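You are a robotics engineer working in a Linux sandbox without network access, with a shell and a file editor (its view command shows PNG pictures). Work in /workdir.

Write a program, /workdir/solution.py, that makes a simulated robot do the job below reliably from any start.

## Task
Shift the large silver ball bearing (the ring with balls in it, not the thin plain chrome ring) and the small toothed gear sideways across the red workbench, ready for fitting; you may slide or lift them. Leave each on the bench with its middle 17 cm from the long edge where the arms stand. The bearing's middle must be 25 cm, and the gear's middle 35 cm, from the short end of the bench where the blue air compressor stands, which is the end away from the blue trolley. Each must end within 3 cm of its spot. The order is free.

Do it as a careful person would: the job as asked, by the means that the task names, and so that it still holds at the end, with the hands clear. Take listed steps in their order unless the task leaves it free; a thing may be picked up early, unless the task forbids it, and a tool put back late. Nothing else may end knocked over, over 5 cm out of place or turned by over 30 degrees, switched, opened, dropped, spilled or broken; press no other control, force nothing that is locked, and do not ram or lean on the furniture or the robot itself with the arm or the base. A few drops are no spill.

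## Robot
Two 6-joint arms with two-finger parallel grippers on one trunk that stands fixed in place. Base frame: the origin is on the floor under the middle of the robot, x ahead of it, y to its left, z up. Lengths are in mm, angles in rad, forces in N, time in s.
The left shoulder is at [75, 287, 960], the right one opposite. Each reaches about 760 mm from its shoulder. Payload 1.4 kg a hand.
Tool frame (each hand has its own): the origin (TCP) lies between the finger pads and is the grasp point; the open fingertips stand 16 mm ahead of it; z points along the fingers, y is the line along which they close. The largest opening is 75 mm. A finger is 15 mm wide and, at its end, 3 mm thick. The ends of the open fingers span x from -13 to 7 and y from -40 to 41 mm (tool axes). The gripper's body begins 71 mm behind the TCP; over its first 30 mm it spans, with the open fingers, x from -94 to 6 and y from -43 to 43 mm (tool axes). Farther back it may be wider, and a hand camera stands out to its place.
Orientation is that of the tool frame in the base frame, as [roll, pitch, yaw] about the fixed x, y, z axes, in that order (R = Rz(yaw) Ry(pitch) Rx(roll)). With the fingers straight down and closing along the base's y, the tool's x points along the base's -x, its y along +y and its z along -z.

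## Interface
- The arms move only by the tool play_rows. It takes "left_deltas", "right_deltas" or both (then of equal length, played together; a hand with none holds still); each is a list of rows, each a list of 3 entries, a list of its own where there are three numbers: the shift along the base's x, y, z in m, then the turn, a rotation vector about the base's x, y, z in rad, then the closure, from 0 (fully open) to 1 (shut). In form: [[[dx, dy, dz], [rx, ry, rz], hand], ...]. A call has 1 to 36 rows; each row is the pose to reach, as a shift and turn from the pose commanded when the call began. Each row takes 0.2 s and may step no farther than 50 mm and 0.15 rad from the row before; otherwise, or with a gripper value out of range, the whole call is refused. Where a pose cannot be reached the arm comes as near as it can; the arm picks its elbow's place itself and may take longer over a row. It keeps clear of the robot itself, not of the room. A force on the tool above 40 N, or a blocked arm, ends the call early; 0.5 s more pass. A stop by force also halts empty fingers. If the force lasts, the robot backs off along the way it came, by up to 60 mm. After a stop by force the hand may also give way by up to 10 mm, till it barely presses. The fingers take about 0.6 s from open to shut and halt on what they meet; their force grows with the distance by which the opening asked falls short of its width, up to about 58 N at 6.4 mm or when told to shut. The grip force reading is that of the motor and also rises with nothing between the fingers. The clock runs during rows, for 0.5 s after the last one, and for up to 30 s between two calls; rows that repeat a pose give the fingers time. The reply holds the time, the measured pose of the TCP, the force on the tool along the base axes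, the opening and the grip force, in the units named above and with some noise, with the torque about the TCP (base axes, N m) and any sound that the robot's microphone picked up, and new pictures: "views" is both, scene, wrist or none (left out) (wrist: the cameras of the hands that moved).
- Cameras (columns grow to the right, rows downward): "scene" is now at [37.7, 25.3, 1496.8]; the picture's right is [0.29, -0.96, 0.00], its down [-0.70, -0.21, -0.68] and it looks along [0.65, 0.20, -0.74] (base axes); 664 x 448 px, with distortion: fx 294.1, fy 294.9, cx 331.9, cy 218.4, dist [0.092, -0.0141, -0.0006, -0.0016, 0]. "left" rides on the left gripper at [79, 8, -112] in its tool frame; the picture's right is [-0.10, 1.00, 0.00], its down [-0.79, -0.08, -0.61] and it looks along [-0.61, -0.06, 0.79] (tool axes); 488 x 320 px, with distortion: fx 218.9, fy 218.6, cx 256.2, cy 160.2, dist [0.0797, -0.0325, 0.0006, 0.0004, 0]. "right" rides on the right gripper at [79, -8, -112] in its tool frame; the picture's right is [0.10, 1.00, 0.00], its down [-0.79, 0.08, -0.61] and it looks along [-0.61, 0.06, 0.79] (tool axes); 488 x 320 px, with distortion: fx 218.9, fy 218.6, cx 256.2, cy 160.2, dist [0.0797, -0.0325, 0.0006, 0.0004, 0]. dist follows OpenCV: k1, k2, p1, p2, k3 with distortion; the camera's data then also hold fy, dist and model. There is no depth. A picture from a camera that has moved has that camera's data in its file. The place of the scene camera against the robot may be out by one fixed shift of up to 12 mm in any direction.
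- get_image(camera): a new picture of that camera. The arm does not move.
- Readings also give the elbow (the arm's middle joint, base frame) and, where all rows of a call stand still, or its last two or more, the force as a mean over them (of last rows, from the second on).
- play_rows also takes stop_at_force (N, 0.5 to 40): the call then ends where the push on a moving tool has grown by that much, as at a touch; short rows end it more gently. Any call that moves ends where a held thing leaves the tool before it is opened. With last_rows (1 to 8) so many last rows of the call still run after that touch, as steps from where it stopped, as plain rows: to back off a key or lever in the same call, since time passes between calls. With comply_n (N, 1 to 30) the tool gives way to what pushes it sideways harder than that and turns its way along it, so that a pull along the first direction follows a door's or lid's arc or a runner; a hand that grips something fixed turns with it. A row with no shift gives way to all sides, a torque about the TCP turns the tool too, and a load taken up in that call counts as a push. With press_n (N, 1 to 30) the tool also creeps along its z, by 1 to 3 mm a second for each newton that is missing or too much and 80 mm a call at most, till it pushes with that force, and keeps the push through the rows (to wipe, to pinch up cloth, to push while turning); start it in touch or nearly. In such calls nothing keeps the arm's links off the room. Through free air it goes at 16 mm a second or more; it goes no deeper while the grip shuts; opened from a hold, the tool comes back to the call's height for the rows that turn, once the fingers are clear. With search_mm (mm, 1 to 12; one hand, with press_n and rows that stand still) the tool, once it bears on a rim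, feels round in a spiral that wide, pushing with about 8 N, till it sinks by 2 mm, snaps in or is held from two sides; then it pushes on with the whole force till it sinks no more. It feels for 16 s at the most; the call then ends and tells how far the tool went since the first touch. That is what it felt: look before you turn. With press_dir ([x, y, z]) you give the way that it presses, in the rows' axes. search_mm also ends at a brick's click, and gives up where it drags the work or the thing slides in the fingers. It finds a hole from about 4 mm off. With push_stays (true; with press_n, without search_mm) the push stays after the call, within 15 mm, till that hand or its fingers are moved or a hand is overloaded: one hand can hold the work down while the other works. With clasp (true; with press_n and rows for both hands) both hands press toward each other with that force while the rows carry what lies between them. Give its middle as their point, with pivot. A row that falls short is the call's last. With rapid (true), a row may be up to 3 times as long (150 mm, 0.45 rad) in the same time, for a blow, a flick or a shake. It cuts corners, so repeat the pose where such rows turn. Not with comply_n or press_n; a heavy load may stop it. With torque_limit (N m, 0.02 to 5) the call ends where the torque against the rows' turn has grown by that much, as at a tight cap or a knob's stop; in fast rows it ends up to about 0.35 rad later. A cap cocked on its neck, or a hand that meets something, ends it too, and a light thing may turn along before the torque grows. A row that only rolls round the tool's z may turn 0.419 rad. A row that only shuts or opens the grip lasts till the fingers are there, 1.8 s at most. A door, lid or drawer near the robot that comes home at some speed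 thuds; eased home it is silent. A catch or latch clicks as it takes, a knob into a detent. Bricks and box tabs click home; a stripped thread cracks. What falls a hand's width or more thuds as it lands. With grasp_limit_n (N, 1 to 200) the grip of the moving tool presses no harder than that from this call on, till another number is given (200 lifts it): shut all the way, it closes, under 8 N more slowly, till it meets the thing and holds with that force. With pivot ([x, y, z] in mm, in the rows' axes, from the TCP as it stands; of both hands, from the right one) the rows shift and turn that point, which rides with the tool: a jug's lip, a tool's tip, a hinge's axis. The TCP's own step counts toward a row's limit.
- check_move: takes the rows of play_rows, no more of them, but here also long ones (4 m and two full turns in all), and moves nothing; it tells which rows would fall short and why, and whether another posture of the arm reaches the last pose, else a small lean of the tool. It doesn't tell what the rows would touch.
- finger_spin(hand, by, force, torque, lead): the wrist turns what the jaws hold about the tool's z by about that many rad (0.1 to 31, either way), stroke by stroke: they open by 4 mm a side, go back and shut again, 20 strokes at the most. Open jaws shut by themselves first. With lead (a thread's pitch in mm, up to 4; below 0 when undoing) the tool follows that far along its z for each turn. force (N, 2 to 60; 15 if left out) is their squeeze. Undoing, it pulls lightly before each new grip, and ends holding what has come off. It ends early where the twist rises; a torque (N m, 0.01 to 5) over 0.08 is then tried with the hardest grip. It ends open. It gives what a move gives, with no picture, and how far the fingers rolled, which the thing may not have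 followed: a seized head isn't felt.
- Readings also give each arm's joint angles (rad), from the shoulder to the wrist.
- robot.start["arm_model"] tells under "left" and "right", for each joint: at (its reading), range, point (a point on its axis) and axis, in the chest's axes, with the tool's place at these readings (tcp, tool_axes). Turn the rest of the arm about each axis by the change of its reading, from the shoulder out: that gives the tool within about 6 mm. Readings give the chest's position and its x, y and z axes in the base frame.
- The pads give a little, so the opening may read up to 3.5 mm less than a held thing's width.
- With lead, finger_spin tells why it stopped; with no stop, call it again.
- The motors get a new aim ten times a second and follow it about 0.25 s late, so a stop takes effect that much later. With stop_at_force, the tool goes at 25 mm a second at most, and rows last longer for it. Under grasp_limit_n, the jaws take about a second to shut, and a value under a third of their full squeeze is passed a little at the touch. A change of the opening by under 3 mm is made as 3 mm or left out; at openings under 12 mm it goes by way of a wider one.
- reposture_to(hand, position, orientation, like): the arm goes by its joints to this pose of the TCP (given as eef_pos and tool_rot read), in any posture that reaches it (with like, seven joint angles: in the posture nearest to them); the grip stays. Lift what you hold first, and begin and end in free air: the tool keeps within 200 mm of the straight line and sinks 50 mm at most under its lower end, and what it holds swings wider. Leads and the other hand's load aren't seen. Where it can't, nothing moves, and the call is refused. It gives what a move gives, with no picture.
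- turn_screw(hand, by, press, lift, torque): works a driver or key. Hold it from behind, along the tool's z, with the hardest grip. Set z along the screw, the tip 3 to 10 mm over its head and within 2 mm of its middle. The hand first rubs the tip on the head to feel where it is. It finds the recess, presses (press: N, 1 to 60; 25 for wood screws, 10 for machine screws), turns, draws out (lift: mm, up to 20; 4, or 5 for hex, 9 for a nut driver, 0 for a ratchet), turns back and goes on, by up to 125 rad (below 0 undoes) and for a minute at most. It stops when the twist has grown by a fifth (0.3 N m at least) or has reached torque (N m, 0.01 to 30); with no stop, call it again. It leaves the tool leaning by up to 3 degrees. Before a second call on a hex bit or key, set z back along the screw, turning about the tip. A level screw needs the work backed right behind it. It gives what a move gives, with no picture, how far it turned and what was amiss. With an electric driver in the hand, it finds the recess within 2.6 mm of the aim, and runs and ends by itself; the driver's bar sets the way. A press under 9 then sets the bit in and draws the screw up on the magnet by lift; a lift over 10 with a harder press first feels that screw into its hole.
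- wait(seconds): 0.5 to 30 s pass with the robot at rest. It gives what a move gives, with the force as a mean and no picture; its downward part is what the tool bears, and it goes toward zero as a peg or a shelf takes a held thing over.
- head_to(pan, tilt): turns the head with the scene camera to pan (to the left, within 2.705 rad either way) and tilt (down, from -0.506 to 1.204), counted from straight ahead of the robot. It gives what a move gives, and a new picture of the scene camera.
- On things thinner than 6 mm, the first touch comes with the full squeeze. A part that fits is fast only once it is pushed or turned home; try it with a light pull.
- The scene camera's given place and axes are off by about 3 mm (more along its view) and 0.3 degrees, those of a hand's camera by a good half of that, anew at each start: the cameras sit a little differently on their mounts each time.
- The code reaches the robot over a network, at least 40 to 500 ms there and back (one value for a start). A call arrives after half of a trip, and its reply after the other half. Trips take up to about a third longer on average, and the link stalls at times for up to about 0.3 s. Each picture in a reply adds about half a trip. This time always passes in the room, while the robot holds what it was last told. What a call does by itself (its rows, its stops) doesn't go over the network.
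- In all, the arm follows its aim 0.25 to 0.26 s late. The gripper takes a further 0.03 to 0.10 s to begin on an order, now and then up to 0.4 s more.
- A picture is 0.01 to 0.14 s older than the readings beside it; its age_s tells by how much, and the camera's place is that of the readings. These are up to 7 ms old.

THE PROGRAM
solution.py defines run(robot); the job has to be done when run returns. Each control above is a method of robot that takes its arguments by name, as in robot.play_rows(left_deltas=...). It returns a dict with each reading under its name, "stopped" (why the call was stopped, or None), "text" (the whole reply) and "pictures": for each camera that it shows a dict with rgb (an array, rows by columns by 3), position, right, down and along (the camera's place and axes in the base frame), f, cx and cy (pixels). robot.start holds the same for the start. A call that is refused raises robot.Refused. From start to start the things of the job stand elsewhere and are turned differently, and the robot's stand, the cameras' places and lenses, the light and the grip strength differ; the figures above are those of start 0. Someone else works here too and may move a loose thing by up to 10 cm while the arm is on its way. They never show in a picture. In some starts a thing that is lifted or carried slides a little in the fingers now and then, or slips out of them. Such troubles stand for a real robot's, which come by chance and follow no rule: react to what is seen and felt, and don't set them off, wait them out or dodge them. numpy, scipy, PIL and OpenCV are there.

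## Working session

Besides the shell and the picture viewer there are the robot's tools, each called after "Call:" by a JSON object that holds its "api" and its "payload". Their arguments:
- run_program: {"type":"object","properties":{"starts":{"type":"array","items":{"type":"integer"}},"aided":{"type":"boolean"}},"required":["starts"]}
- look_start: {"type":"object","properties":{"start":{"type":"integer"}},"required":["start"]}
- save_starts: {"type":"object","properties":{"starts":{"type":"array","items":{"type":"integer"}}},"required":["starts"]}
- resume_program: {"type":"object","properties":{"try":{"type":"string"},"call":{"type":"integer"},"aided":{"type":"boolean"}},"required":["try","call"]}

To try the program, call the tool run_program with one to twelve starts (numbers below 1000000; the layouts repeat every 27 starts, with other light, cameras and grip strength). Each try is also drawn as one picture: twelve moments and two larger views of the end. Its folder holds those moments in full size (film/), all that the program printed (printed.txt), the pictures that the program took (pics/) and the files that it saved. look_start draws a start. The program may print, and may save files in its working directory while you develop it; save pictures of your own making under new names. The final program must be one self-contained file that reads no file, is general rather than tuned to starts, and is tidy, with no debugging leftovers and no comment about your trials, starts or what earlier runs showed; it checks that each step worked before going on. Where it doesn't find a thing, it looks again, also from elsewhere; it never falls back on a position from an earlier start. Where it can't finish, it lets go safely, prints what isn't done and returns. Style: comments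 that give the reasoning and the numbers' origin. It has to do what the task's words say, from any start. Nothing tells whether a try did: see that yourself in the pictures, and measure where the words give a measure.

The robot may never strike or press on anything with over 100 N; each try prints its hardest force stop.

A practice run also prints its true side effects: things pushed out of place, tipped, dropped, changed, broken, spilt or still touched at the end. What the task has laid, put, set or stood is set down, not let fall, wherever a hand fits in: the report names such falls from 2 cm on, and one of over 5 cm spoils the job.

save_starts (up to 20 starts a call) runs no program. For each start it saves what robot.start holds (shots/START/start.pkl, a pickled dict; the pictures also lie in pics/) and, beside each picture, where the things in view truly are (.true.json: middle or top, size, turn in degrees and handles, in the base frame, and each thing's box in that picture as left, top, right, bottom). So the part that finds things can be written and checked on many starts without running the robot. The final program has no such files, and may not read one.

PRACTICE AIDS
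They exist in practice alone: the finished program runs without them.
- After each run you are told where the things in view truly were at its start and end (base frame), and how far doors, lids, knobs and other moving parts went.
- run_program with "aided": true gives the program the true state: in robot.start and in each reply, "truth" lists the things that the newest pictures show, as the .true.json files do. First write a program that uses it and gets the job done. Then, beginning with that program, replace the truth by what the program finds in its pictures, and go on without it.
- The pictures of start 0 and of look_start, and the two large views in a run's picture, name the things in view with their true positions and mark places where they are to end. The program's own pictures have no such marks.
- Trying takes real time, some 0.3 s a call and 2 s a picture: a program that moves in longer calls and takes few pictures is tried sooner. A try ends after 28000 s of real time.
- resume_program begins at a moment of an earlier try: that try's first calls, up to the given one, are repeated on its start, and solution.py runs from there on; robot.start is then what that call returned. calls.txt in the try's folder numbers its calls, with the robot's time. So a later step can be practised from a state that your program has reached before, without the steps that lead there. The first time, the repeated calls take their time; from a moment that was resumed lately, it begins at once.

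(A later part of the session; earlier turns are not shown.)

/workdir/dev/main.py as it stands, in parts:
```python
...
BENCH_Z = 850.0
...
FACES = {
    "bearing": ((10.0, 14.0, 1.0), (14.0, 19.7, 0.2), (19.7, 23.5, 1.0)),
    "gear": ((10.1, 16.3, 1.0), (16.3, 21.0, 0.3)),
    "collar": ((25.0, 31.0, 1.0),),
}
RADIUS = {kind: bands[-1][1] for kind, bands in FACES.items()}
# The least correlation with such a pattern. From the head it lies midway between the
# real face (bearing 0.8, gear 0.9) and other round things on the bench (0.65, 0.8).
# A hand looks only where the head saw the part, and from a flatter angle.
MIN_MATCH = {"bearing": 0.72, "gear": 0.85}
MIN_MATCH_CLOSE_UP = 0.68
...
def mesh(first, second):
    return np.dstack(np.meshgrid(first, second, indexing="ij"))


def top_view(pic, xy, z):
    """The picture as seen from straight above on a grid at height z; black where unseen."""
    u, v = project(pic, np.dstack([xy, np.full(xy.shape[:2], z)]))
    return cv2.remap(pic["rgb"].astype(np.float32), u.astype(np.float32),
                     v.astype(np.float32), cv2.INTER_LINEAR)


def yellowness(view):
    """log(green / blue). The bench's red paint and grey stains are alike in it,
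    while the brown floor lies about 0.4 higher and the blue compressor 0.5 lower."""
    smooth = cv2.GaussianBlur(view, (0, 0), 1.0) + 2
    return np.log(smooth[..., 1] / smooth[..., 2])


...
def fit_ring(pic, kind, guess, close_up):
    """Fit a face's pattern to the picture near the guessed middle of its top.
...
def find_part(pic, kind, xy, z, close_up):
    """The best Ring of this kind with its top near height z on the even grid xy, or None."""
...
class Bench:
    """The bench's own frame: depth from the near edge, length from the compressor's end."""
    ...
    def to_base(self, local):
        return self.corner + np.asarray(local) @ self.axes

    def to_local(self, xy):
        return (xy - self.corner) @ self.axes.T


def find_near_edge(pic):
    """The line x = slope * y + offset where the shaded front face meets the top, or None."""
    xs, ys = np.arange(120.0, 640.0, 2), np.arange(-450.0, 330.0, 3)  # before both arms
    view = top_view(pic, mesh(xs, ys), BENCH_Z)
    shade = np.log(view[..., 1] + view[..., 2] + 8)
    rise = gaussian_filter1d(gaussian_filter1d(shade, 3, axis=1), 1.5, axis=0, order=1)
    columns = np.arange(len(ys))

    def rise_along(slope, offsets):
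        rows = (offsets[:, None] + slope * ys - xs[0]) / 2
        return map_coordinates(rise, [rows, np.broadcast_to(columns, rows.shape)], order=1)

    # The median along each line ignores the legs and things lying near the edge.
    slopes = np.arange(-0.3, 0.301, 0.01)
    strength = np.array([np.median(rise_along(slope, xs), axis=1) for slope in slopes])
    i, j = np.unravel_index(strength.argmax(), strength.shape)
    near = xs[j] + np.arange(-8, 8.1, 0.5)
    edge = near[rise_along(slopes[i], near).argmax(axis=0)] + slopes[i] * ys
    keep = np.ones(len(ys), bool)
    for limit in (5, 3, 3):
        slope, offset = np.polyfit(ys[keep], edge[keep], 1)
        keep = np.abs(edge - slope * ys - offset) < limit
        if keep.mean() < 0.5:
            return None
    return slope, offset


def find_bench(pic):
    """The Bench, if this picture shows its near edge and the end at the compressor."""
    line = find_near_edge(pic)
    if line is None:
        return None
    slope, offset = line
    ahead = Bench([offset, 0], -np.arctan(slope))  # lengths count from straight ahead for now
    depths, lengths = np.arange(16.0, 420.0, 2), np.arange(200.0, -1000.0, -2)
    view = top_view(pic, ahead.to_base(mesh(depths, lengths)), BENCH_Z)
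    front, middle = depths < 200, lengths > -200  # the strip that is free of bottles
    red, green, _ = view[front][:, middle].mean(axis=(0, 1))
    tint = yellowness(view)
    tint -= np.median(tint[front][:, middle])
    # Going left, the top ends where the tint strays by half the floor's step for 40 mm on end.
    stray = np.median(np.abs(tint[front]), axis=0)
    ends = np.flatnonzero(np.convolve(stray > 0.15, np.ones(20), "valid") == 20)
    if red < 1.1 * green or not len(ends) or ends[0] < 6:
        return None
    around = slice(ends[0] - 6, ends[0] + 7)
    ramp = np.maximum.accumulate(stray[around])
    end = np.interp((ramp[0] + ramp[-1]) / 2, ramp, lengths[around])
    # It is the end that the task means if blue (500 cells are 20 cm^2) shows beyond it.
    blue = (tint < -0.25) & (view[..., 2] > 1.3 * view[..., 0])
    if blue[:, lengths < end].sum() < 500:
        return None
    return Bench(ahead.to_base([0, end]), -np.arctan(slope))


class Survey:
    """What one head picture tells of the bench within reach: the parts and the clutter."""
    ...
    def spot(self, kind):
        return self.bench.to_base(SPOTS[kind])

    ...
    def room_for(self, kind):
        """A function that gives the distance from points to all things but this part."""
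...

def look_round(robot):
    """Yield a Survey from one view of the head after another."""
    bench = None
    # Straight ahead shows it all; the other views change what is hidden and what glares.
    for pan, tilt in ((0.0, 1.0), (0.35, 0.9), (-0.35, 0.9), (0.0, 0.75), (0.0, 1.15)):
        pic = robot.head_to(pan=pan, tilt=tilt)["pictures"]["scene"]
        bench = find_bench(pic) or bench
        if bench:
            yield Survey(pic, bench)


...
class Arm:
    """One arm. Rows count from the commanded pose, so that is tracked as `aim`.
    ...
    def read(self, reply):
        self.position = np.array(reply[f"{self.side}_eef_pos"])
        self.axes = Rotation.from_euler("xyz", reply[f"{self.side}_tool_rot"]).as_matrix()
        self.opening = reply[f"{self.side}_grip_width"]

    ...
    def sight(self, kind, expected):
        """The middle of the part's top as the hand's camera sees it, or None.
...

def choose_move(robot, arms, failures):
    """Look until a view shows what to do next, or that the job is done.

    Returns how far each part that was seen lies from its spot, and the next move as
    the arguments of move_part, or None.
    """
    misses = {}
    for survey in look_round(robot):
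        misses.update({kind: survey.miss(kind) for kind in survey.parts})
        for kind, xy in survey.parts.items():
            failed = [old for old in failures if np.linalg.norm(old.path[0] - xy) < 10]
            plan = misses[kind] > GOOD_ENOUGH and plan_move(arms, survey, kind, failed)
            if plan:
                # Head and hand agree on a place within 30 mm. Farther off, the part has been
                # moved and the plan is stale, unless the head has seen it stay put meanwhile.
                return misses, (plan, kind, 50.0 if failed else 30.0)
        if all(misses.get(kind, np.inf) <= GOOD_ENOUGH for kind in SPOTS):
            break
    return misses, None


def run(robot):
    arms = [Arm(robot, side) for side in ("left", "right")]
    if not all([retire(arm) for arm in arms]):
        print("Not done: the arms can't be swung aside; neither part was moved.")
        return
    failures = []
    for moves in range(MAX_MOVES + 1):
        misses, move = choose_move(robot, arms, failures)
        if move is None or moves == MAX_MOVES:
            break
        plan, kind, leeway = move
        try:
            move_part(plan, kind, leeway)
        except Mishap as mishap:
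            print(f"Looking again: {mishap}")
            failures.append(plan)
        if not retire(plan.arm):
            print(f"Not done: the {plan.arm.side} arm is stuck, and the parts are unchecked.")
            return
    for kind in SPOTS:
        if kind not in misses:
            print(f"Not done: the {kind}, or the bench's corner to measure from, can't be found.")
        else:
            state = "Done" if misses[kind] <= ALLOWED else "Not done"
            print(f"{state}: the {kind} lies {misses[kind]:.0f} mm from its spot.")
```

Call:
{"api": "run_program", "payload": {"starts": [410011,523470,77123,690045,8812,345678,912345,150001,260260,731113,48151,999001]}}

```text
start 410011: the program ran to its end; ended at 149 s after 77 calls; force stops 0; side effects: none; picture: runs/014_start410011/film.png
truly, at the start (base frame, mm): large ball bearing middle [313.0, -193.0, 857.0], turned 128.0 degrees; red workbench top [655.0, -275.0, 850.0], turned 90.0 degrees; small gearbox gear middle [473.0, -246.0, 857.0], turned 77.0 degrees; degreaser spray middle [620.0, 110.0, 985.0], turned 90.0 degrees; degreaser spray trigger middle [620.0, 74.0, 1075.0], turned to -0.0 degrees (shut 0.0, open 20.0); measuring jug middle [630.0, 260.0, 922.0], turned -70.0 degrees; chrome collar middle [610.0, -30.0, 860.0], turned 90.0 degrees; lid middle [620.0, 420.0, 1065.0], turned 90.0 degrees; white rag middle [690.0, -169.0, 850.0], its own corners [[751.0, -212.0, 851.0], [727.0, -132.0, 850.0], [648.0, -135.0, 850.0], [630.0, -190.0, 850.0]], 100% lying open; motor oil bottle middle [620.0, 420.0, 961.0], turned 90.0 degrees
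truly, at the end (base frame, mm): large ball bearing middle [459.0, 252.0, 857.0], turned 178.0 degrees; red workbench top [655.0, -275.0, 850.0], turned 90.0 degrees; small gearbox gear middle [461.0, 148.0, 857.0], turned 125.0 degrees; air valve middle [562.0, -551.0, 976.0], turned to 0.0 degrees (shut 0.0, open 90.0); lid middle [620.0, 420.0, 1065.0], turned 90.0 degrees; motor oil bottle middle [620.0, 420.0, 961.0], turned 90.0 degrees
truly, parts that move: degreaser spray trigger turns from 0 (shut) to 20 (open) degrees: -0 at the start, -0 to -0 on the way, -0 at the end; air valve turns from 0 (shut) to 90 (open) degrees: 0 at the start, 0 to 0 on the way, 0 at the end
Done: the bearing lies 3 mm from its spot.
Done: the gear lies 2 mm from its spot.

start 523470: the program ran to its end; ended at 148 s after 78 calls; force stops 0; side effects: none; picture: runs/014_start523470/film.png
truly, at the start (base frame, mm): large ball bearing middle [321.0, -148.0, 857.0], turned -37.0 degrees; red workbench top [655.0, -275.0, 850.0], turned 90.0 degrees; small gearbox gear middle [366.0, -256.0, 857.0], turned 43.0 degrees; degreaser spray middle [620.0, 110.0, 985.0], turned 90.0 degrees; degreaser spray trigger middle [620.0, 74.0, 1075.0], turned to -0.0 degrees (shut 0.0, open 20.0); measuring jug middle [630.0, 260.0, 922.0], turned -70.0 degrees; chrome collar middle [610.0, -30.0, 860.0], turned 90.0 degrees; lid middle [620.0, 420.0, 1065.0], turned 90.0 degrees; motor oil bottle middle [620.0, 420.0, 961.0], turned 90.0 degrees
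truly, at the end (base frame, mm): large ball bearing middle [456.0, 248.0, 857.0], turned 17.0 degrees; red workbench top [655.0, -275.0, 850.0], turned 90.0 degrees; small gearbox gear middle [455.0, 145.0, 857.0], turned 95.0 degrees; air valve middle [562.0, -551.0, 976.0], turned to 0.0 degrees (shut 0.0, open 90.0); motor oil bottle middle [620.0, 420.0, 961.0], turned 90.0 degrees; lid middle [620.0, 420.0, 1065.0], turned 90.0 degrees
truly, parts that move: degreaser spray trigger turns from 0 (shut) to 20 (open) degrees: -0 at the start, -0 to -0 on the way, -0 at the end; air valve turns from 0 (shut) to 90 (open) degrees: 0 at the start, 0 to 0 on the way, 0 at the end
Done: the bearing lies 4 mm from its spot.
Done: the gear lies 6 mm from its spot.

start 77123: the program ran to its end; ended at 122 s after 58 calls; force stops 0; side effects: none; picture: runs/014_start77123/film.png
truly, at the start (base frame, mm): large ball bearing middle [478.0, -350.0, 857.0], turned -45.0 degrees; red workbench top [755.0, -375.0, 850.0], turned 90.0 degrees; small gearbox gear middle [622.0, -380.0, 857.0], turned -119.0 degrees; lid middle [720.0, 320.0, 1065.0], turned 90.0 degrees; motor oil bottle middle [720.0, 320.0, 961.0], turned 90.0 degrees
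truly, at the end (base frame, mm): large ball bearing middle [558.0, 149.0, 857.0], turned 20.0 degrees; red workbench top [755.0, -375.0, 850.0], turned 90.0 degrees; small gearbox gear middle [562.0, 46.0, 857.0], turned -76.0 degrees
truly, parts that move: air valve turns from 0 (shut) to 90 (open) degrees: 0 at the start, 0 to 0 on the way, 0 at the end; degreaser spray trigger turns from 0 (shut) to 20 (open) degrees: -0 at the start, -0 to -0 on the way, -0 at the end
Done: the bearing lies 2 mm from its spot.
Done: the gear lies 6 mm from its spot.

start 690045: the program ran to its end; ended at 137 s after 74 calls; force stops 0; side effects: none; picture: runs/014_start690045/film.png
truly, at the start (base frame, mm): large ball bearing middle [378.0, -254.0, 857.0], turned -68.0 degrees; red workbench top [705.0, -375.0, 850.0], turned 90.0 degrees; small gearbox gear middle [452.0, -341.0, 857.0], turned 178.0 degrees; lid middle [670.0, 320.0, 1065.0], turned 90.0 degrees; motor oil bottle middle [670.0, 320.0, 961.0], turned 90.0 degrees; chrome collar middle [660.0, -130.0, 860.0], turned 90.0 degrees; measuring jug middle [680.0, 160.0, 922.0], turned -70.0 degrees; degreaser spray trigger middle [670.0, -27.0, 1075.0], turned to -0.0 degrees (shut 0.0, open 20.0); degreaser spray middle [670.0, 10.0, 985.0], turned 90.0 degrees
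truly, at the end (base frame, mm): large ball bearing middle [504.0, 145.0, 857.0], turned -17.0 degrees; red workbench top [705.0, -375.0, 850.0], turned 90.0 degrees; small gearbox gear middle [506.0, 47.0, 857.0], turned -133.0 degrees; air valve middle [612.0, -651.0, 976.0], turned to 0.0 degrees (shut 0.0, open 90.0)
truly, parts that move: degreaser spray trigger turns from 0 (shut) to 20 (open) degrees: -0 at the start, -0 to -0 on the way, -0 at the end; air valve turns from 0 (shut) to 90 (open) degrees: 0 at the start, 0 to 0 on the way, 0 at the end
Done: the bearing lies 8 mm from its spot.
Done: the gear lies 5 mm from its spot.

start 8812: the program ran to its end; ended at 151 s after 74 calls; force stops 0; side effects: none; picture: runs/014_start8812/film.png
truly, at the start (base frame, mm): large ball bearing middle [447.0, -126.0, 857.0], turned -26.0 degrees; red workbench top [655.0, -275.0, 850.0], turned 90.0 degrees; small gearbox gear middle [447.0, -262.0, 857.0], turned 16.0 degrees; air valve middle [562.0, -551.0, 976.0], turned to 0.0 degrees (shut 0.0, open 90.0); degreaser spray trigger middle [620.0, 73.0, 1075.0], turned to -0.0 degrees (shut 0.0, open 20.0); degreaser spray middle [620.0, 110.0, 985.0], turned 90.0 degrees; chrome collar middle [610.0, -30.0, 860.0], turned 90.0 degrees; measuring jug middle [630.0, 260.0, 922.0], turned -70.0 degrees
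truly, at the end (base frame, mm): large ball bearing middle [453.0, 247.0, 857.0], turned 17.0 degrees; red workbench top [655.0, -275.0, 850.0], turned 90.0 degrees; small gearbox gear middle [457.0, 145.0, 857.0], turned 64.0 degrees; air valve middle [562.0, -551.0, 976.0], turned to 0.0 degrees (shut 0.0, open 90.0); lid middle [620.0, 420.0, 1065.0], turned 90.0 degrees; motor oil bottle middle [620.0, 420.0, 961.0], turned 90.0 degrees
truly, parts that move: air valve turns from 0 (shut) to 90 (open) degrees: 0 at the start, 0 to 0 on the way, 0 at the end; degreaser spray trigger turns from 0 (shut) to 20 (open) degrees: -0 at the start, -0 to -0 on the way, -0 at the end
Done: the bearing lies 8 mm from its spot.
Done: the gear lies 4 mm from its spot.

start 345678: the program ran to its end; ended at 165 s after 74 calls; force stops 0; side effects: none; picture: runs/014_start345678/film.png
truly, at the start (base frame, mm): large ball bearing middle [481.0, -189.0, 857.0], turned -5.0 degrees; red workbench top [705.0, -325.0, 850.0], turned 90.0 degrees; small gearbox gear middle [568.0, -171.0, 857.0], turned 166.0 degrees; air valve middle [612.0, -601.0, 976.0], turned to 0.0 degrees (shut 0.0, open 90.0); degreaser spray middle [670.0, 60.0, 985.0], turned 90.0 degrees; degreaser spray trigger middle [670.0, 23.0, 1075.0], turned to -0.0 degrees (shut 0.0, open 20.0)
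truly, at the end (base frame, mm): large ball bearing middle [507.0, 193.0, 857.0], turned 42.0 degrees; red workbench top [705.0, -325.0, 850.0], turned 90.0 degrees; small gearbox gear middle [506.0, 97.0, 857.0], turned -160.0 degrees; air valve middle [612.0, -601.0, 976.0], turned to 0.0 degrees (shut 0.0, open 90.0)
truly, parts that move: air valve turns from 0 (shut) to 90 (open) degrees: 0 at the start, 0 to 0 on the way, 0 at the end; degreaser spray trigger turns from 0 (shut) to 20 (open) degrees: -0 at the start, -0 to -0 on the way, -0 at the end
Done: the bearing lies 7 mm from its spot.
Done: the gear lies 3 mm from its spot.

start 912345: the program ran to its end; ended at 125 s after 60 calls; force stops 0; side effects: none; picture: runs/014_start912345/film.png
truly, at the start (base frame, mm): large ball bearing middle [420.0, -399.0, 857.0], turned -1.0 degrees; red workbench top [655.0, -375.0, 850.0], turned 90.0 degrees; small gearbox gear middle [456.0, -247.0, 857.0], turned 176.0 degrees; degreaser spray middle [620.0, 10.0, 985.0], turned 90.0 degrees; degreaser spray trigger middle [620.0, -26.0, 1075.0], turned to -0.0 degrees (shut 0.0, open 20.0); chrome collar middle [610.0, -130.0, 860.0], turned 90.0 degrees; measuring jug middle [630.0, 160.0, 922.0], turned -70.0 degrees; lid middle [620.0, 320.0, 1065.0], turned 90.0 degrees; motor oil bottle middle [620.0, 320.0, 961.0], turned 90.0 degrees
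truly, at the end (base frame, mm): large ball bearing middle [457.0, 143.0, 857.0], turned 76.0 degrees; red workbench top [655.0, -375.0, 850.0], turned 90.0 degrees; small gearbox gear middle [463.0, 34.0, 857.0], turned -151.0 degrees; air valve middle [562.0, -651.0, 976.0], turned to 0.0 degrees (shut 0.0, open 90.0)
truly, parts that move: degreaser spray trigger turns from 0 (shut) to 20 (open) degrees: -0 at the start, -0 to -0 on the way, -0 at the end; air valve turns from 0 (shut) to 90 (open) degrees: 0 at the start, 0 to 0 on the way, 0 at the end
Done: the bearing lies 7 mm from its spot.
Done: the gear lies 14 mm from its spot.

start 150001: the program ran to its end; ended at 144 s after 60 calls; force stops 0; side effects: none; picture: runs/014_start150001/film.png
truly, at the start (base frame, mm): large ball bearing middle [313.0, -193.0, 857.0], turned 128.0 degrees; small gearbox gear middle [473.0, -246.0, 857.0], turned 77.0 degrees; degreaser spray trigger middle [620.0, 74.0, 1075.0], turned to -0.0 degrees (shut 0.0, open 20.0); degreaser spray middle [620.0, 110.0, 985.0], turned 90.0 degrees; chrome collar middle [610.0, -30.0, 860.0], turned 90.0 degrees; measuring jug middle [630.0, 260.0, 922.0], turned -70.0 degrees
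truly, at the end (base frame, mm): large ball bearing middle [471.0, 241.0, 857.0], turned -176.0 degrees; red workbench top [655.0, -275.0, 850.0], turned 90.0 degrees; small gearbox gear middle [464.0, 145.0, 857.0], turned 124.0 degrees; air valve middle [562.0, -551.0, 976.0], turned to 0.0 degrees (shut 0.0, open 90.0); lid middle [620.0, 420.0, 1065.0], turned 90.0 degrees; motor oil bottle middle [620.0, 420.0, 961.0], turned 90.0 degrees
truly, parts that move: degreaser spray trigger turns from 0 (shut) to 20 (open) degrees: -0 at the start, -0 to -0 on the way, -0 at the end; air valve turns from 0 (shut) to 90 (open) degrees: 0 at the start, 0 to 0 on the way, 0 at the end
Done: the bearing lies 11 mm from its spot.
Done: the gear lies 4 mm from its spot.

start 260260: the program ran to its end; ended at 151 s after 76 calls; force stops 0; side effects: none; picture: runs/014_start260260/film.png
truly, at the start (base frame, mm): large ball bearing middle [498.0, -341.0, 857.0], turned 147.0 degrees; red workbench top [705.0, -325.0, 850.0], turned 90.0 degrees; small gearbox gear middle [420.0, -328.0, 857.0], turned -159.0 degrees; air valve middle [612.0, -601.0, 976.0], turned to 0.0 degrees (shut 0.0, open 90.0); degreaser spray trigger middle [670.0, 24.0, 1075.0], turned to -0.0 degrees (shut 0.0, open 20.0); degreaser spray middle [670.0, 60.0, 985.0], turned 90.0 degrees
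truly, at the end (base frame, mm): large ball bearing middle [508.0, 197.0, 857.0], turned -147.0 degrees; red workbench top [705.0, -325.0, 850.0], turned 90.0 degrees; small gearbox gear middle [508.0, 100.0, 857.0], turned -104.0 degrees; air valve middle [612.0, -601.0, 976.0], turned to 0.0 degrees (shut 0.0, open 90.0)
truly, parts that move: air valve turns from 0 (shut) to 90 (open) degrees: 0 at the start, 0 to 0 on the way, 0 at the end; degreaser spray trigger turns from 0 (shut) to 20 (open) degrees: -0 at the start, -0 to -0 on the way, -0 at the end
Done: the bearing lies 4 mm from its spot.
Done: the gear lies 0 mm from its spot.

start 731113: the program ran to its end; ended at 58 s after 26 calls; force stops 0; side effects: none; picture: runs/014_start731113/film.png
truly, at the start (base frame, mm): large ball bearing middle [498.0, -341.0, 857.0], turned 147.0 degrees; red workbench top [705.0, -325.0, 850.0], turned 90.0 degrees; small gearbox gear middle [420.0, -328.0, 857.0], turned -159.0 degrees; air valve middle [612.0, -601.0, 976.0], turned to 0.0 degrees (shut 0.0, open 90.0); degreaser spray middle [670.0, 60.0, 985.0], turned 90.0 degrees; degreaser spray trigger middle [670.0, 23.0, 1075.0], turned to -0.0 degrees (shut 0.0, open 20.0); measuring jug middle [680.0, 210.0, 922.0], turned -70.0 degrees
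truly, at the end (base frame, mm): large ball bearing middle [464.0, -11.0, 857.0], turned -171.0 degrees; red workbench top [705.0, -325.0, 850.0], turned 90.0 degrees; small gearbox gear middle [420.0, -328.0, 857.0], turned -159.0 degrees; air valve middle [612.0, -601.0, 976.0], turned to 0.0 degrees (shut 0.0, open 90.0)
truly, parts that move: air valve turns from 0 (shut) to 90 (open) degrees: 0 at the start, 0 to 0 on the way, 0 at the end; degreaser spray trigger turns from 0 (shut) to 20 (open) degrees: -0 at the start, -0 to -0 on the way, -0 at the end
Not done: the bearing lies 441 mm from its spot.
Not done: the gear lies 636 mm from its spot.

start 48151: the program ran to its end; ended at 146 s after 75 calls; force stops 0; side effects: none; picture: runs/014_start48151/film.png
truly, at the start (base frame, mm): large ball bearing middle [447.0, -126.0, 857.0], turned -26.0 degrees; red workbench top [655.0, -275.0, 850.0], turned 90.0 degrees; small gearbox gear middle [447.0, -262.0, 857.0], turned 16.0 degrees; degreaser spray trigger middle [620.0, 74.0, 1075.0], turned to -0.0 degrees (shut 0.0, open 20.0); degreaser spray middle [620.0, 110.0, 985.0], turned 90.0 degrees; chrome collar middle [610.0, -30.0, 860.0], turned 90.0 degrees; measuring jug middle [630.0, 260.0, 922.0], turned -70.0 degrees
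truly, at the end (base frame, mm): large ball bearing middle [452.0, 252.0, 857.0], turned 19.0 degrees; red workbench top [655.0, -275.0, 850.0], turned 90.0 degrees; small gearbox gear middle [454.0, 152.0, 857.0], turned 67.0 degrees; air valve middle [562.0, -551.0, 976.0], turned to 0.0 degrees (shut 0.0, open 90.0); lid middle [620.0, 420.0, 1065.0], turned 90.0 degrees; motor oil bottle middle [620.0, 420.0, 961.0], turned 90.0 degrees
truly, parts that move: degreaser spray trigger turns from 0 (shut) to 20 (open) degrees: -0 at the start, -0 to -0 on the way, -0 at the end; air valve turns from 0 (shut) to 90 (open) degrees: 0 at the start, 0 to 0 on the way, 0 at the end
Done: the bearing lies 6 mm from its spot.
Done: the gear lies 3 mm from its spot.

start 999001: the program ran to its end; ended at 148 s after 78 calls; force stops 0; side effects: none; picture: runs/014_start999001/film.png
truly, at the start (base frame, mm): large ball bearing middle [473.0, -352.0, 857.0], turned -29.0 degrees; red workbench top [655.0, -325.0, 850.0], turned 90.0 degrees; small gearbox gear middle [540.0, -180.0, 857.0], turned -95.0 degrees; chrome collar middle [610.0, -80.0, 860.0], turned 90.0 degrees; degreaser spray trigger middle [620.0, 23.0, 1075.0], turned to -0.0 degrees (shut 0.0, open 20.0); degreaser spray middle [620.0, 60.0, 985.0], turned 90.0 degrees; measuring jug middle [630.0, 210.0, 922.0], turned -70.0 degrees; white rag middle [690.0, -219.0, 850.0], its own corners [[751.0, -263.0, 851.0], [727.0, -182.0, 850.0], [648.0, -185.0, 850.0], [629.0, -241.0, 850.0]], 100% lying open
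truly, at the end (base frame, mm): large ball bearing middle [453.0, 197.0, 857.0], turned 39.0 degrees; red workbench top [655.0, -325.0, 850.0], turned 90.0 degrees; small gearbox gear middle [459.0, 96.0, 857.0], turned -60.0 degrees; air valve middle [562.0, -601.0, 976.0], turned to 0.0 degrees (shut 0.0, open 90.0); motor oil bottle middle [620.0, 370.0, 961.0], turned 90.0 degrees; lid middle [620.0, 370.0, 1065.0], turned 90.0 degrees
truly, parts that move: degreaser spray trigger turns from 0 (shut) to 20 (open) degrees: -0 at the start, -0 to -0 on the way, -0 at the end; air valve turns from 0 (shut) to 90 (open) degrees: 0 at the start, 0 to 0 on the way, 0 at the end
Done: the bearing lies 8 mm from its spot.
Done: the gear lies 4 mm from its spot.
```

```bash
cd /workdir && ls runs/014_start731113/pics | tr '\n' ' '; cat runs/014_start731113/calls.txt | cut -c1-110 | tail -9; cd dev && cat > lp.py <<'EOF'
import json,numpy as np
from PIL import Image
def load(png):
    j=json.load(open(png[:-4]+'.json')); p={k:(np.array(v) if isinstance(v,list) else v) for k,v in j.items()}
    p['rgb']=np.array(Image.open(png).convert('RGB')); return p
EOF
python - <<'EOF'
import glob,json,numpy as np,cv2
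import main as M
from lp import load
F=sorted(glob.glob('/workdir/runs/014_start731113/pics/*scene.png'))
print(json.load(open(F[-1][:-4]+'.json')))
for f in F:
    p=load(f); B=M.find_bench(p); print(f[-15:],M.find_near_edge(p),None if B is None else B.corner.round())
EOF
```

```text
000_left.json 000_left.png 000_right.json 000_right.png 000_scene.json 000_scene.png 004_scene.json 004_scene.png 006_right.json 006_right.png 009_right.json 009_right.png 013_right.json 013_right.png 029_scene.json 029_scene.png 030_scene.json 030_scene.png 031_scene.json 031_scene.png 032_scene.json 032_scene.png 033_scene.json 033_scene.png 18 38.3 s play_rows
19 40.6 s play_rows
20 42.8 s play_rows
21 48.1 s play_rows
22 49.6 s head_to
23 51.5 s head_to
24 53.7 s head_to
25 55.7 s head_to
26 58.1 s head_to
{'position': [18.6, 0.1, 1472.2], 'right': [0.0014, -1.0, 0.0], 'down': [-0.9122, -0.0013, -0.4097], 'along': [0.4097, 0.0006, -0.9122], 'f': 269.2, 'cx': 331.9, 'cy': 218.4, 'fy': 269.9, 'dist': [0.092, -0.0141, -0.0006, -0.0016, 0], 'model': 'radial', 'age_s': 0.122}
s/000_scene.png (np.float64(0.0032952239848793117), np.float64(336.8565024289162)) None
s/004_scene.png (np.float64(0.005570177983971477), np.float64(335.9194890229373)) [338. 436.]
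s/029_scene.png (np.float64(0.004005748833335242), np.float64(336.1309689378655)) None
s/030_scene.png (np.float64(0.003604969122210562), np.float64(336.4063209856312)) None
s/031_scene.png (np.float64(0.005441591648488246), np.float64(336.13465788638194)) None
s/032_scene.png (np.float64(-0.01414892414620905), np.float64(141.29603554754047)) [132. 641.]
s/033_scene.png (np.float64(0.003114292769465386), np.float64(334.4530674668606)) None
```

```bash
cd /workdir/dev && python - <<'EOF'
import glob,numpy as np,cv2
import main as M
from lp import load
D='/workdir/runs/014_start731113/pics/'
a,b=load(D+'029_scene.png'),load(D+'032_scene.png')
cv2.imwrite('/workdir/m.png',np.hstack([a['rgb'],b['rgb']])[...,::-1])
for n in ('004','029','030','031','033'):
    pic=load(D+n+'_scene.png'); slope,offset=M.find_near_edge(pic)
    ahead=M.Bench([offset,0],-np.arctan(slope))
    depths,lengths=np.arange(16.0,420.0,2),np.arange(200.0,-1000.0,-2)
    view=M.top_view(pic,ahead.to_base(M.mesh(depths,lengths)),850)
    front,middle=depths<200,lengths>-200
    rgb=view[front][:,middle].mean(axis=(0,1))
    tint=M.yellowness(view); tint-=np.median(tint[front][:,middle])
    stray=np.median(np.abs(tint[front]),axis=0)
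    ends=np.flatnonzero(np.convolve(stray>0.15,np.ones(20),'valid')==20)
    blue=(tint<-0.25)&(view[...,2]>1.3*view[...,0])
    print(n,rgb.round(),lengths[ends[:1]],'blue',blue[:,lengths<-436].sum(),(tint<-.25)[:,lengths<-436].sum(),'stray',stray[280:380:8].round(2))
EOF
```

```text
004 [69. 63. 72.] [-436.] blue 8684 8684 stray [0.01 0.01 0.01 0.01 0.02 0.31 0.38 0.36 0.37 0.36 0.37 0.37 0.38]
029 [73. 67. 76.] [-436.] blue 8665 8665 stray [0.01 0.01 0.01 0.01 0.01 0.3  0.38 0.36 0.36 0.36 0.37 0.37 0.37]
030 [73. 67. 77.] [-440.] blue 8944 8944 stray [0.01 0.01 0.01 0.01 0.01 0.19 0.35 0.38 0.36 0.36 0.37 0.37 0.36]
031 [73. 66. 76.] [-436.] blue 7801 7816 stray [0.01 0.01 0.01 0.01 0.01 0.37 0.36 0.37 0.37 0.37 0.37 0.37 0.33]
033 [73. 66. 76.] [-434.] blue 8644 8644 stray [0.01 0.01 0.01 0.01 0.01 0.36 0.36 0.38 0.36 0.36 0.36 0.36 0.37]
```

View /workdir/m.png

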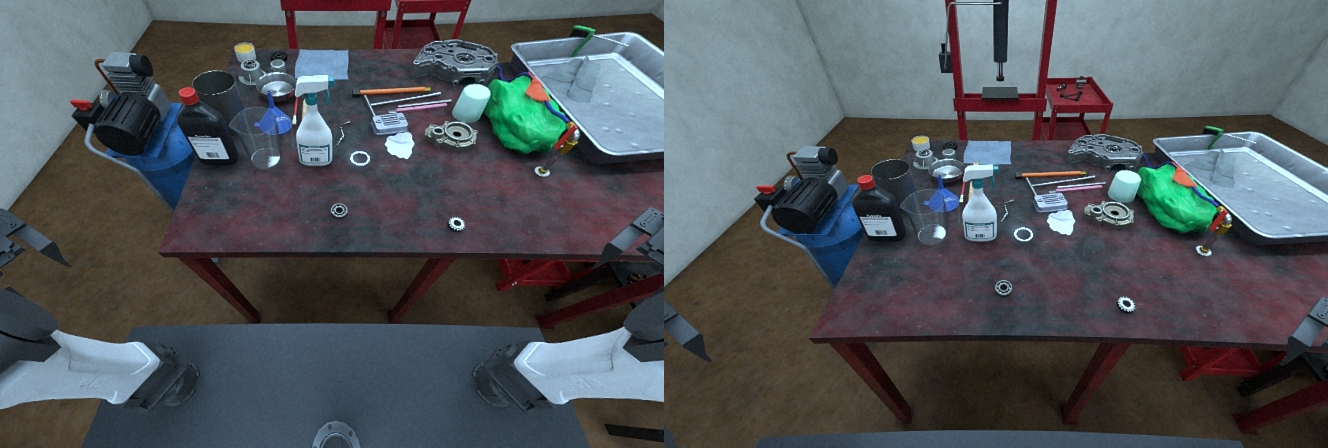

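```bash
cd /workdir/dev && cp main.py main_v4.py && python - <<'EOF'
s=open('main.py').read()
def rep(a,b):
    global s
    assert s.count(a)==1,a
    s=s.replace(a,b)
rep('''    """log(green / blue). The bench's red paint and grey stains are alike in it,
    while the brown floor lies about 0.4 higher and the blue compressor 0.5 lower."""
''','''    """log(green / blue). The bench's red paint and grey stains are alike in it,
    while the brown floor lies about 0.4 higher and the blue compressor 0.5 lower.
    A camera's colour cast shifts it as a whole, so only its differences are used."""
''')
rep('''    rise = gaussian_filter1d(gaussian_filter1d(shade, 3, axis=1), 1.5, axis=0, order=1)
''','''    rise = gaussian_filter1d(gaussian_filter1d(shade, 3, axis=1), 1.5, axis=0, order=1)
    rise[maximum_filter(~view.any(axis=2), 15)] = 0  # the picture's own border is no edge
''')
a=s.index('    depths, lengths = np.arange(16.0, 420.0, 2)'); b=s.index('    # Going left, the top ends')
s=s[:a]+'''    depths, lengths = np.arange(-70.0, 420.0, 2), np.arange(200.0, -1000.0, -2)
    view = top_view(pic, ahead.to_base(mesh(depths, lengths)), BENCH_Z)
    front, middle = (depths > 15) & (depths < 200), lengths > -200  # a strip free of bottles
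    tint = yellowness(view)
    tint -= np.median(tint[front][:, middle])
    # It is the bench's edge if the floor shows before it, clear of the front face.
    if np.median(tint[depths < -40][:, middle]) < 0.15:
        return None
'''+s[b:]
rep('if red < 1.1 * green or not len(ends) or ends[0] < 6:','if not len(ends) or ends[0] < 6:')
rep('''    blue = (tint < -0.25) & (view[..., 2] > 1.3 * view[..., 0])
''','''    blue = (tint < -0.25) & (view[..., 2] > view[..., 0])
''')
rep('''    if blue[:, lengths < end].sum() < 500:''','''    if blue[depths > 0][:, lengths < end].sum() < 500:''')
rep('''def look_round(robot):
    """Yield a Survey from one view of the head after another."""
    bench = None
''','''def look_round(robot, bench):
    """Yield a Survey from one view of the head after another.

    The bench stands still, so a view that doesn't show its corner uses the last that did.
    """
''')
rep('''def choose_move(robot, arms, failures):
    """Look until a view shows what to do next, or that the job is done.

    Returns how far each part that was seen lies from its spot, and the next move as
    the arguments of move_part, or None.
    """
    misses = {}
    for survey in look_round(robot):
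''','''def choose_move(robot, arms, bench, failures):
    """Look until a view shows what to do next, or that the job is done.

    Returns the bench, how far each part that was seen lies from its spot, and the next
    move as the arguments of move_part, or None.
    """
    misses = {}
    for survey in look_round(robot, bench):
        bench = survey.bench
''')
rep('return misses, (plan, kind, 50.0','return bench, misses, (plan, kind, 50.0')
rep('    return misses, None\n','    return bench, misses, None\n')
rep('    failures = []\n','    bench, failures = None, []\n')
rep('misses, move = choose_move(robot, arms, failures)','bench, misses, move = choose_move(robot, arms, bench, failures)')
open('main.py','w').write(s)
EOF
cat > v18.py <<'EOF'
import glob,numpy as np,cv2,sys
import main as M
from lp import load
from multiprocessing import Pool
# all real head pictures with the arms parked
def one(d):
    F=sorted(glob.glob(d+'/pics/*scene.png'))[1:]; out=[]; ref=None
    for f in F if '731113' in d else (F[0],F[-1]):
        p=load(f); B=M.find_bench(p)
        if B is None: print('NONE',f); continue
        ref=B.corner if ref is None else ref
        if np.linalg.norm(B.corner-ref)>3: print('DIFF',f,B.corner,ref)
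        v=M.top_view(p,B.to_base(M.mesh(np.arange(16.,200,3),np.arange(100.,900,3))),850); m=v.mean((0,1))
        fl=M.top_view(p,B.to_base(M.mesh(np.arange(-70.,-40,2),np.arange(300.,700,2))),850)
        out.append([m[1],m[0]/m[1],m[2]/m[1],np.median(M.yellowness(fl))-np.median(M.yellowness(v)),np.median(fl[...,2])])
    return out
if __name__=='__main__':
    with Pool(2) as p: R=np.array(sum(p.map(one,sorted(glob.glob('/workdir/runs/00[789]_*')+glob.glob('/workdir/runs/01*'))),[]))
    np.set_printoptions(suppress=True); print(len(R),'G, R/G, B/G, floor step, floor blue'); print(np.percentile(R,[0,5,50,95,100],axis=0).round(2))
EOF
time OMP_NUM_THREADS=1 python v18.py
```

```text
DIFF /workdir/runs/014_start731113/pics/030_scene.png [337.99168954 439.77313067] [338.34996992 436.33810315]
DIFF /workdir/runs/014_start731113/pics/032_scene.png [339.44401095 439.14413454] [338.34996992 436.33810315]
114 G, R/G, B/G, floor step, floor blue
[[47.51  1.1   0.87  0.37  7.25]
 [53.21  1.18  0.89  0.4   9.91]
 [58.98  1.4   0.95  0.48 15.62]
 [67.14  1.48  1.12  0.56 25.85]
 [69.91  1.52  1.14  0.6  32.52]]
real	0m11.089s
user	0m19.625s
sys	0m0.906s
```

```bash
cd /workdir/dev && cat > v19.py <<'EOF'
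import glob,numpy as np,cv2,sys,pickle,re
import main as M
from multiprocessing import Pool
def degrade(pic,rng):
    c=rng.uniform(-.22,.22); g=np.exp([c,rng.uniform(-.06,.06),-c])*np.exp(rng.uniform(-.45,.35))
    bl=rng.uniform(-.5,.7); nz=rng.uniform(0,3.5); a=pic['rgb'].astype(np.float32)
    a=cv2.GaussianBlur(a,(0,0),bl) if bl>.05 else a+abs(bl)*2*(a-cv2.GaussianBlur(a,(0,0),1))
    a=a*g+rng.normal(0,nz,a.shape)
    return dict(pic,rgb=np.clip(a,0,255).astype(np.uint8)),f'gain {g.round(2)} blur {bl:.2f} noise {nz:.1f}'
def one(d):
    rng=np.random.default_rng(int(d.split('start')[1])+5)
    st,log=pickle.load(open(d+'/rec.pkl','rb')); bad=[]; n=0
    pics=[o['pictures']['scene'] for m,k,o in log if m=='head_to']
    for pic in (pics[0],pics[1],pics[-1]):
        B0=M.find_bench(pic); s0=M.Survey(pic,B0)
        for t in range(2):
            p,tag=degrade(pic,rng); B=M.find_bench(p); n+=1
            if B is None: bad.append(f'nobench {d[-12:]} {tag}'); continue
            if np.linalg.norm(B.corner-B0.corner)>4: bad.append(f'corner {(B.corner-B0.corner).round()} {d[-12:]} {tag}')
            s=M.Survey(p,B)
            for k in M.SPOTS:
                if k not in s.parts: bad.append(f'no {k} {B0.to_local(s0.parts[k]).round()} {d[-12:]} {tag}')
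                elif np.linalg.norm(s.parts[k]-s0.parts[k])>3: bad.append(f'wrong {k} {d[-12:]} {tag}')
            if pic is pics[0] and len(s.parts)==2:
                r=min(float(s.room_for(k)(s.spot(k))) for k in M.SPOTS)
                if r<90: bad.append(f'room {r:.0f} {d[-12:]} {tag}')
    L=open(d+'/notes.txt').read().split('\n'); S=[]; h=0
    for l in L:
        if l.startswith('PLAN'): kind=l.split()[1]; i=0
        if l.startswith('  sight'):
            S.append((kind,i,None if 'NONE' in l else np.array(eval(re.search(r'top (\[.*?\])',l).group(1))))); i+=1
    span=np.arange(-75.,76)
    for (kind,i,top),pic in zip(S,[list(o['pictures'].values())[0] for m,k,o in log if m=='get_image']):
        if top is None or i>1: continue
        r0=M.find_part(pic,kind,top[:2]+M.mesh(span,span),top[2],True); p,tag=degrade(pic,rng); h+=1
        r=M.find_part(p,kind,top[:2]+M.mesh(span,span),top[2],True)
        if r is None or r0 is None: bad.append(f'hand none {kind} {i} {d[-12:]} {tag} {r0 and round(r0.match,2)}')
        elif np.linalg.norm(r.top-r0.top)>5: bad.append(f'hand off {kind} {i} {(r.top-r0.top).round()} {tag}')
    return n,h,bad
if __name__=='__main__':
    with Pool(2) as p: R=p.map(one,sorted(glob.glob('/workdir/runs/00[789]_*')+glob.glob('/workdir/runs/011*')))
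    print(sum(r[0] for r in R),sum(r[1] for r in R)); B=sorted(sum([r[2] for r in R],[])); print(len(B)); print('\n'.join(B[:45]))
EOF
time OMP_NUM_THREADS=1 python v19.py
```

```text
180 226
4
hand off gear 0 [-3.  3.  3.] gain [1.18 1.3  1.48] blur 0.46 noise 3.2
no gear [196. 772.] 9_start54009 gain [1.2  1.39 1.48] blur -0.24 noise 2.3
no gear [205. 785.] _start297025 gain [1.47 1.36 1.17] blur -0.46 noise 3.2
no gear [208. 753.] /008_start35 gain [1.5  1.39 1.22] blur -0.43 noise 2.4
real	1m54.616s
user	3m27.476s
sys	0m4.101s
```

```bash
cd /workdir/dev && cat > v20.py <<'EOF'
import main as M, numpy as np, pickle
from multiprocessing import Pool
R=pickle.load(open('/tmp/cands.pkl','rb'))
C=[]
for pic,c in R[::2]:
    seen=[]
    for k,top,t in c:
        if k=='gear' and not any(np.linalg.norm(top-s)<5 for s in seen):
            seen.append(top)
            r=M.fit_ring(pic,k,top,False)
            if t or (r.match>.6 and M.fit_ring(pic,'bearing',r.top,False).match<r.match): C.append((pic,r.top,t))
def ev(face):
    M.FACES['gear']=face; o=[str(face)]
    for g in (0.7,1,1.4):
        S={0:[],1:[]}; gap=[]
        for pic,top,t in C:
            p=dict(pic,rgb=np.clip(pic['rgb']*float(g),0,255)); r=M.fit_ring(p,'gear',top,False); S[int(t)].append(r.match)
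            if t: gap.append(r.match-M.fit_ring(p,'bearing',top,False).match)
        o.append(f'  x{g} true {min(S[1]):.2f}/{np.median(S[1]):.2f} gap {min(gap):.2f} false {max(S[0]):.2f}')
    return ''.join(o)
if __name__=='__main__':
    with Pool(2) as p: print('\n'.join(p.map(ev,[((10.1,16.3,1),(16.3,21,l)) for l in (.3,.45,.55,.7)])))
EOF
time OMP_NUM_THREADS=1 python v20.py
```

```text
((10.1, 16.3, 1), (16.3, 21, 0.3))  x0.7 true 0.91/0.94 gap 0.19 false 0.79  x1 true 0.91/0.94 gap 0.19 false 0.79  x1.4 true 0.88/0.91 gap 0.14 false 0.79
((10.1, 16.3, 1), (16.3, 21, 0.45))  x0.7 true 0.91/0.94 gap 0.20 false 0.79  x1 true 0.91/0.94 gap 0.20 false 0.79  x1.4 true 0.90/0.92 gap 0.16 false 0.79
((10.1, 16.3, 1), (16.3, 21, 0.55))  x0.7 true 0.91/0.94 gap 0.20 false 0.78  x1 true 0.91/0.94 gap 0.20 false 0.78  x1.4 true 0.90/0.93 gap 0.16 false 0.78
((10.1, 16.3, 1), (16.3, 21, 0.7))  x0.7 true 0.89/0.92 gap 0.19 false 0.78  x1 true 0.89/0.92 gap 0.19 false 0.78  x1.4 true 0.89/0.92 gap 0.16 false 0.77
real	0m17.803s
user	0m28.005s
sys	0m0.919s
```

```bash
cd /workdir/dev && sed -i 's/(16.3, 21.0, 0.3))/(16.3, 21.0, 0.5))/; s/"gear": 0.85}/"gear": 0.83}/; s/From the head it lies midway between the/From the head it lies between that of the/' main.py && sed -i 's/^# real face (bearing 0.8, gear 0.9) and other round things on the bench (0.65, 0.8).$/# real face (bearing 0.8, gear 0.9) and of other round things on the bench (0.66, 0.79)./' main.py && sed -n 36,48p main.py && sed -i 's/+5)$/+11)/' v19.py && OMP_NUM_THREADS=1 python v19.py && OMP_NUM_THREADS=1 python v17.py; awk 'length>100{print FILENAME": "FNR": "length}' main.py; cp main.py ../solution.py
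```

```text
# The plain chrome collar is listed only so that it isn't taken for either.
FACES = {
    "bearing": ((10.0, 14.0, 1.0), (14.0, 19.7, 0.2), (19.7, 23.5, 1.0)),
    "gear": ((10.1, 16.3, 1.0), (16.3, 21.0, 0.5)),
    "collar": ((25.0, 31.0, 1.0),),
}
RADIUS = {kind: bands[-1][1] for kind, bands in FACES.items()}
# The least correlation with such a pattern. From the head it lies between that of the
# real face (bearing 0.8, gear 0.9) and of other round things on the bench (0.66, 0.79).
# A hand looks only where the head saw the part, and from a flatter angle.
MIN_MATCH = {"bearing": 0.72, "gear": 0.83}
MIN_MATCH_CLOSE_UP = 0.68

180 226
0

113 misses old/new [5 4]
[[ 0.    0.   -0.84 -0.32 -0.02  0.01]
 [ 0.    0.   -0.76 -0.15  0.    0.02]
 [ 0.78  0.78 -0.4  -0.08  0.05  0.04]
 [ 0.91  0.9  -0.17  0.1   0.19  0.09]
 [ 0.96  0.95 -0.01  0.7   0.54  0.24]
 [ 0.96  0.95  0.07  1.07  0.93  0.25]]
102 misses old/new [0 0]
[[ 0.86  0.82 -0.18 -3.02 -5.77  0.07]
 [ 0.88  0.83 -0.08 -2.74 -4.7   0.1 ]
 [ 0.91  0.88  0.3  -2.04 -3.87  0.21]
 [ 0.93  0.91  1.68 -0.07 -1.73  0.56]
 [ 0.96  0.95  4.69  0.86  0.02  1.53]
 [ 0.97  0.95  6.03  1.19  0.12  1.65]]
```

Call:
{"api": "run_program", "payload": {"starts": [731113]}}

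```text
start 731113: the program ran to its end; ended at 172 s after 77 calls; force stops 0; side effects: none; picture: runs/015_start731113/film.png
truly, at the start (base frame, mm): large ball bearing middle [498.0, -341.0, 857.0], turned 147.0 degrees; red workbench top [705.0, -325.0, 850.0], turned 90.0 degrees; small gearbox gear middle [420.0, -328.0, 857.0], turned -159.0 degrees; air valve middle [612.0, -601.0, 976.0], turned to 0.0 degrees (shut 0.0, open 90.0); degreaser spray middle [670.0, 60.0, 985.0], turned 90.0 degrees; degreaser spray trigger middle [670.0, 23.0, 1075.0], turned to -0.0 degrees (shut 0.0, open 20.0); measuring jug middle [680.0, 210.0, 922.0], turned -70.0 degrees
truly, at the end (base frame, mm): large ball bearing middle [510.0, 193.0, 857.0], turned -147.0 degrees; red workbench top [705.0, -325.0, 850.0], turned 90.0 degrees; small gearbox gear middle [513.0, 102.0, 857.0], turned -104.0 degrees; air valve middle [612.0, -601.0, 976.0], turned to 0.0 degrees (shut 0.0, open 90.0)
truly, parts that move: air valve turns from 0 (shut) to 90 (open) degrees: 0 at the start, 0 to 0 on the way, 0 at the end; degreaser spray trigger turns from 0 (shut) to 20 (open) degrees: -0 at the start, -0 to -0 on the way, -0 at the end
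Done: the bearing lies 4 mm from its spot.
Done: the gear lies 6 mm from its spot.
```

```bash
cd /workdir/dev && cat > v21.py <<'EOF'
import main as M, numpy as np, pickle, glob, re
from multiprocessing import Pool
def one(a):
    d,lv=a; M.FACES['gear']=((10.1,16.3,1),(16.3,21,lv))
    st,log=pickle.load(open(d+'/rec.pkl','rb')); out=[]
    S=[]
    for l in open(d+'/notes.txt').read().split('\n'):
        if l.startswith('PLAN'): kind=l.split()[1]; i=0
        if l.startswith('  sight'): S.append((kind,i,np.array(eval(re.search(r'top (\[.*?\])',l).group(1))))); i+=1
    class R:
        start=st
        def get_image(camera): return cur
    A={s:M.Arm(R,s) for s in ('left','right')}; S=iter(S)
    for n,k,o in log:
        if n=='play_rows':
            for x in A.values(): x.read(o)
        if n=='get_image':
            cur=o; kind,i,top=next(S); arm=A[k['camera']]; t=arm.sight(kind,top)
            if i==0: T=[]
            T.append(t)
            if i==2 and t is not None:
                z=arm.position[2]+(arm.axes@arm.skew@M.FINGERTIP)[2]+14
                out.append([kind=='gear',*[q[2]-z for q in T],np.linalg.norm((T[1]-T[2])[:2])])
    return out
if __name__=='__main__':
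    np.set_printoptions(suppress=True)
    for lv in (.3,.5):
        with Pool(2) as p: R=np.array(sum(p.map(one,[(d,lv) for d in sorted(glob.glob('/workdir/runs/00[89]_*')+glob.glob('/workdir/runs/011*'))]),[]))
        for g in (0,1): print(lv,'gear' if g else 'bearing','seen minus felt height at looks 1,2,3; xy change',np.percentile(R[R[:,0]==g,1:],[0,50,100],axis=0).T.round(1).tolist())
EOF
OMP_NUM_THREADS=1 python v21.py; cmp main.py ../solution.py && python -c "
print([(n,n%27) for n in (600021,611109,622224,633339,644427,655515,666630,677745,688833,699921,711036,722151)])"
```

```text
0.3 bearing seen minus felt height at looks 1,2,3; xy change [[-4.5, -0.2, 3.8], [-4.0, -0.6, 3.3], [-4.8, -1.3, 2.6], [0.1, 0.9, 3.0]]
0.3 gear seen minus felt height at looks 1,2,3; xy change [[0.6, 5.0, 10.6], [-0.3, 2.6, 7.6], [-2.5, 0.7, 4.6], [0.2, 1.5, 3.4]]
0.5 bearing seen minus felt height at looks 1,2,3; xy change [[-4.5, -0.2, 3.8], [-4.0, -0.6, 3.3], [-4.8, -1.3, 2.6], [0.1, 0.9, 3.0]]
0.5 gear seen minus felt height at looks 1,2,3; xy change [[-3.5, 1.2, 5.4], [-2.9, 0.6, 4.7], [-2.9, -0.0, 3.6], [0.2, 1.5, 2.9]]
[(600021, 0), (611109, 18), (622224, 9), (633339, 0), (644427, 18), (655515, 9), (666630, 0), (677745, 18), (688833, 9), (699921, 0), (711036, 18), (722151, 9)]
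```

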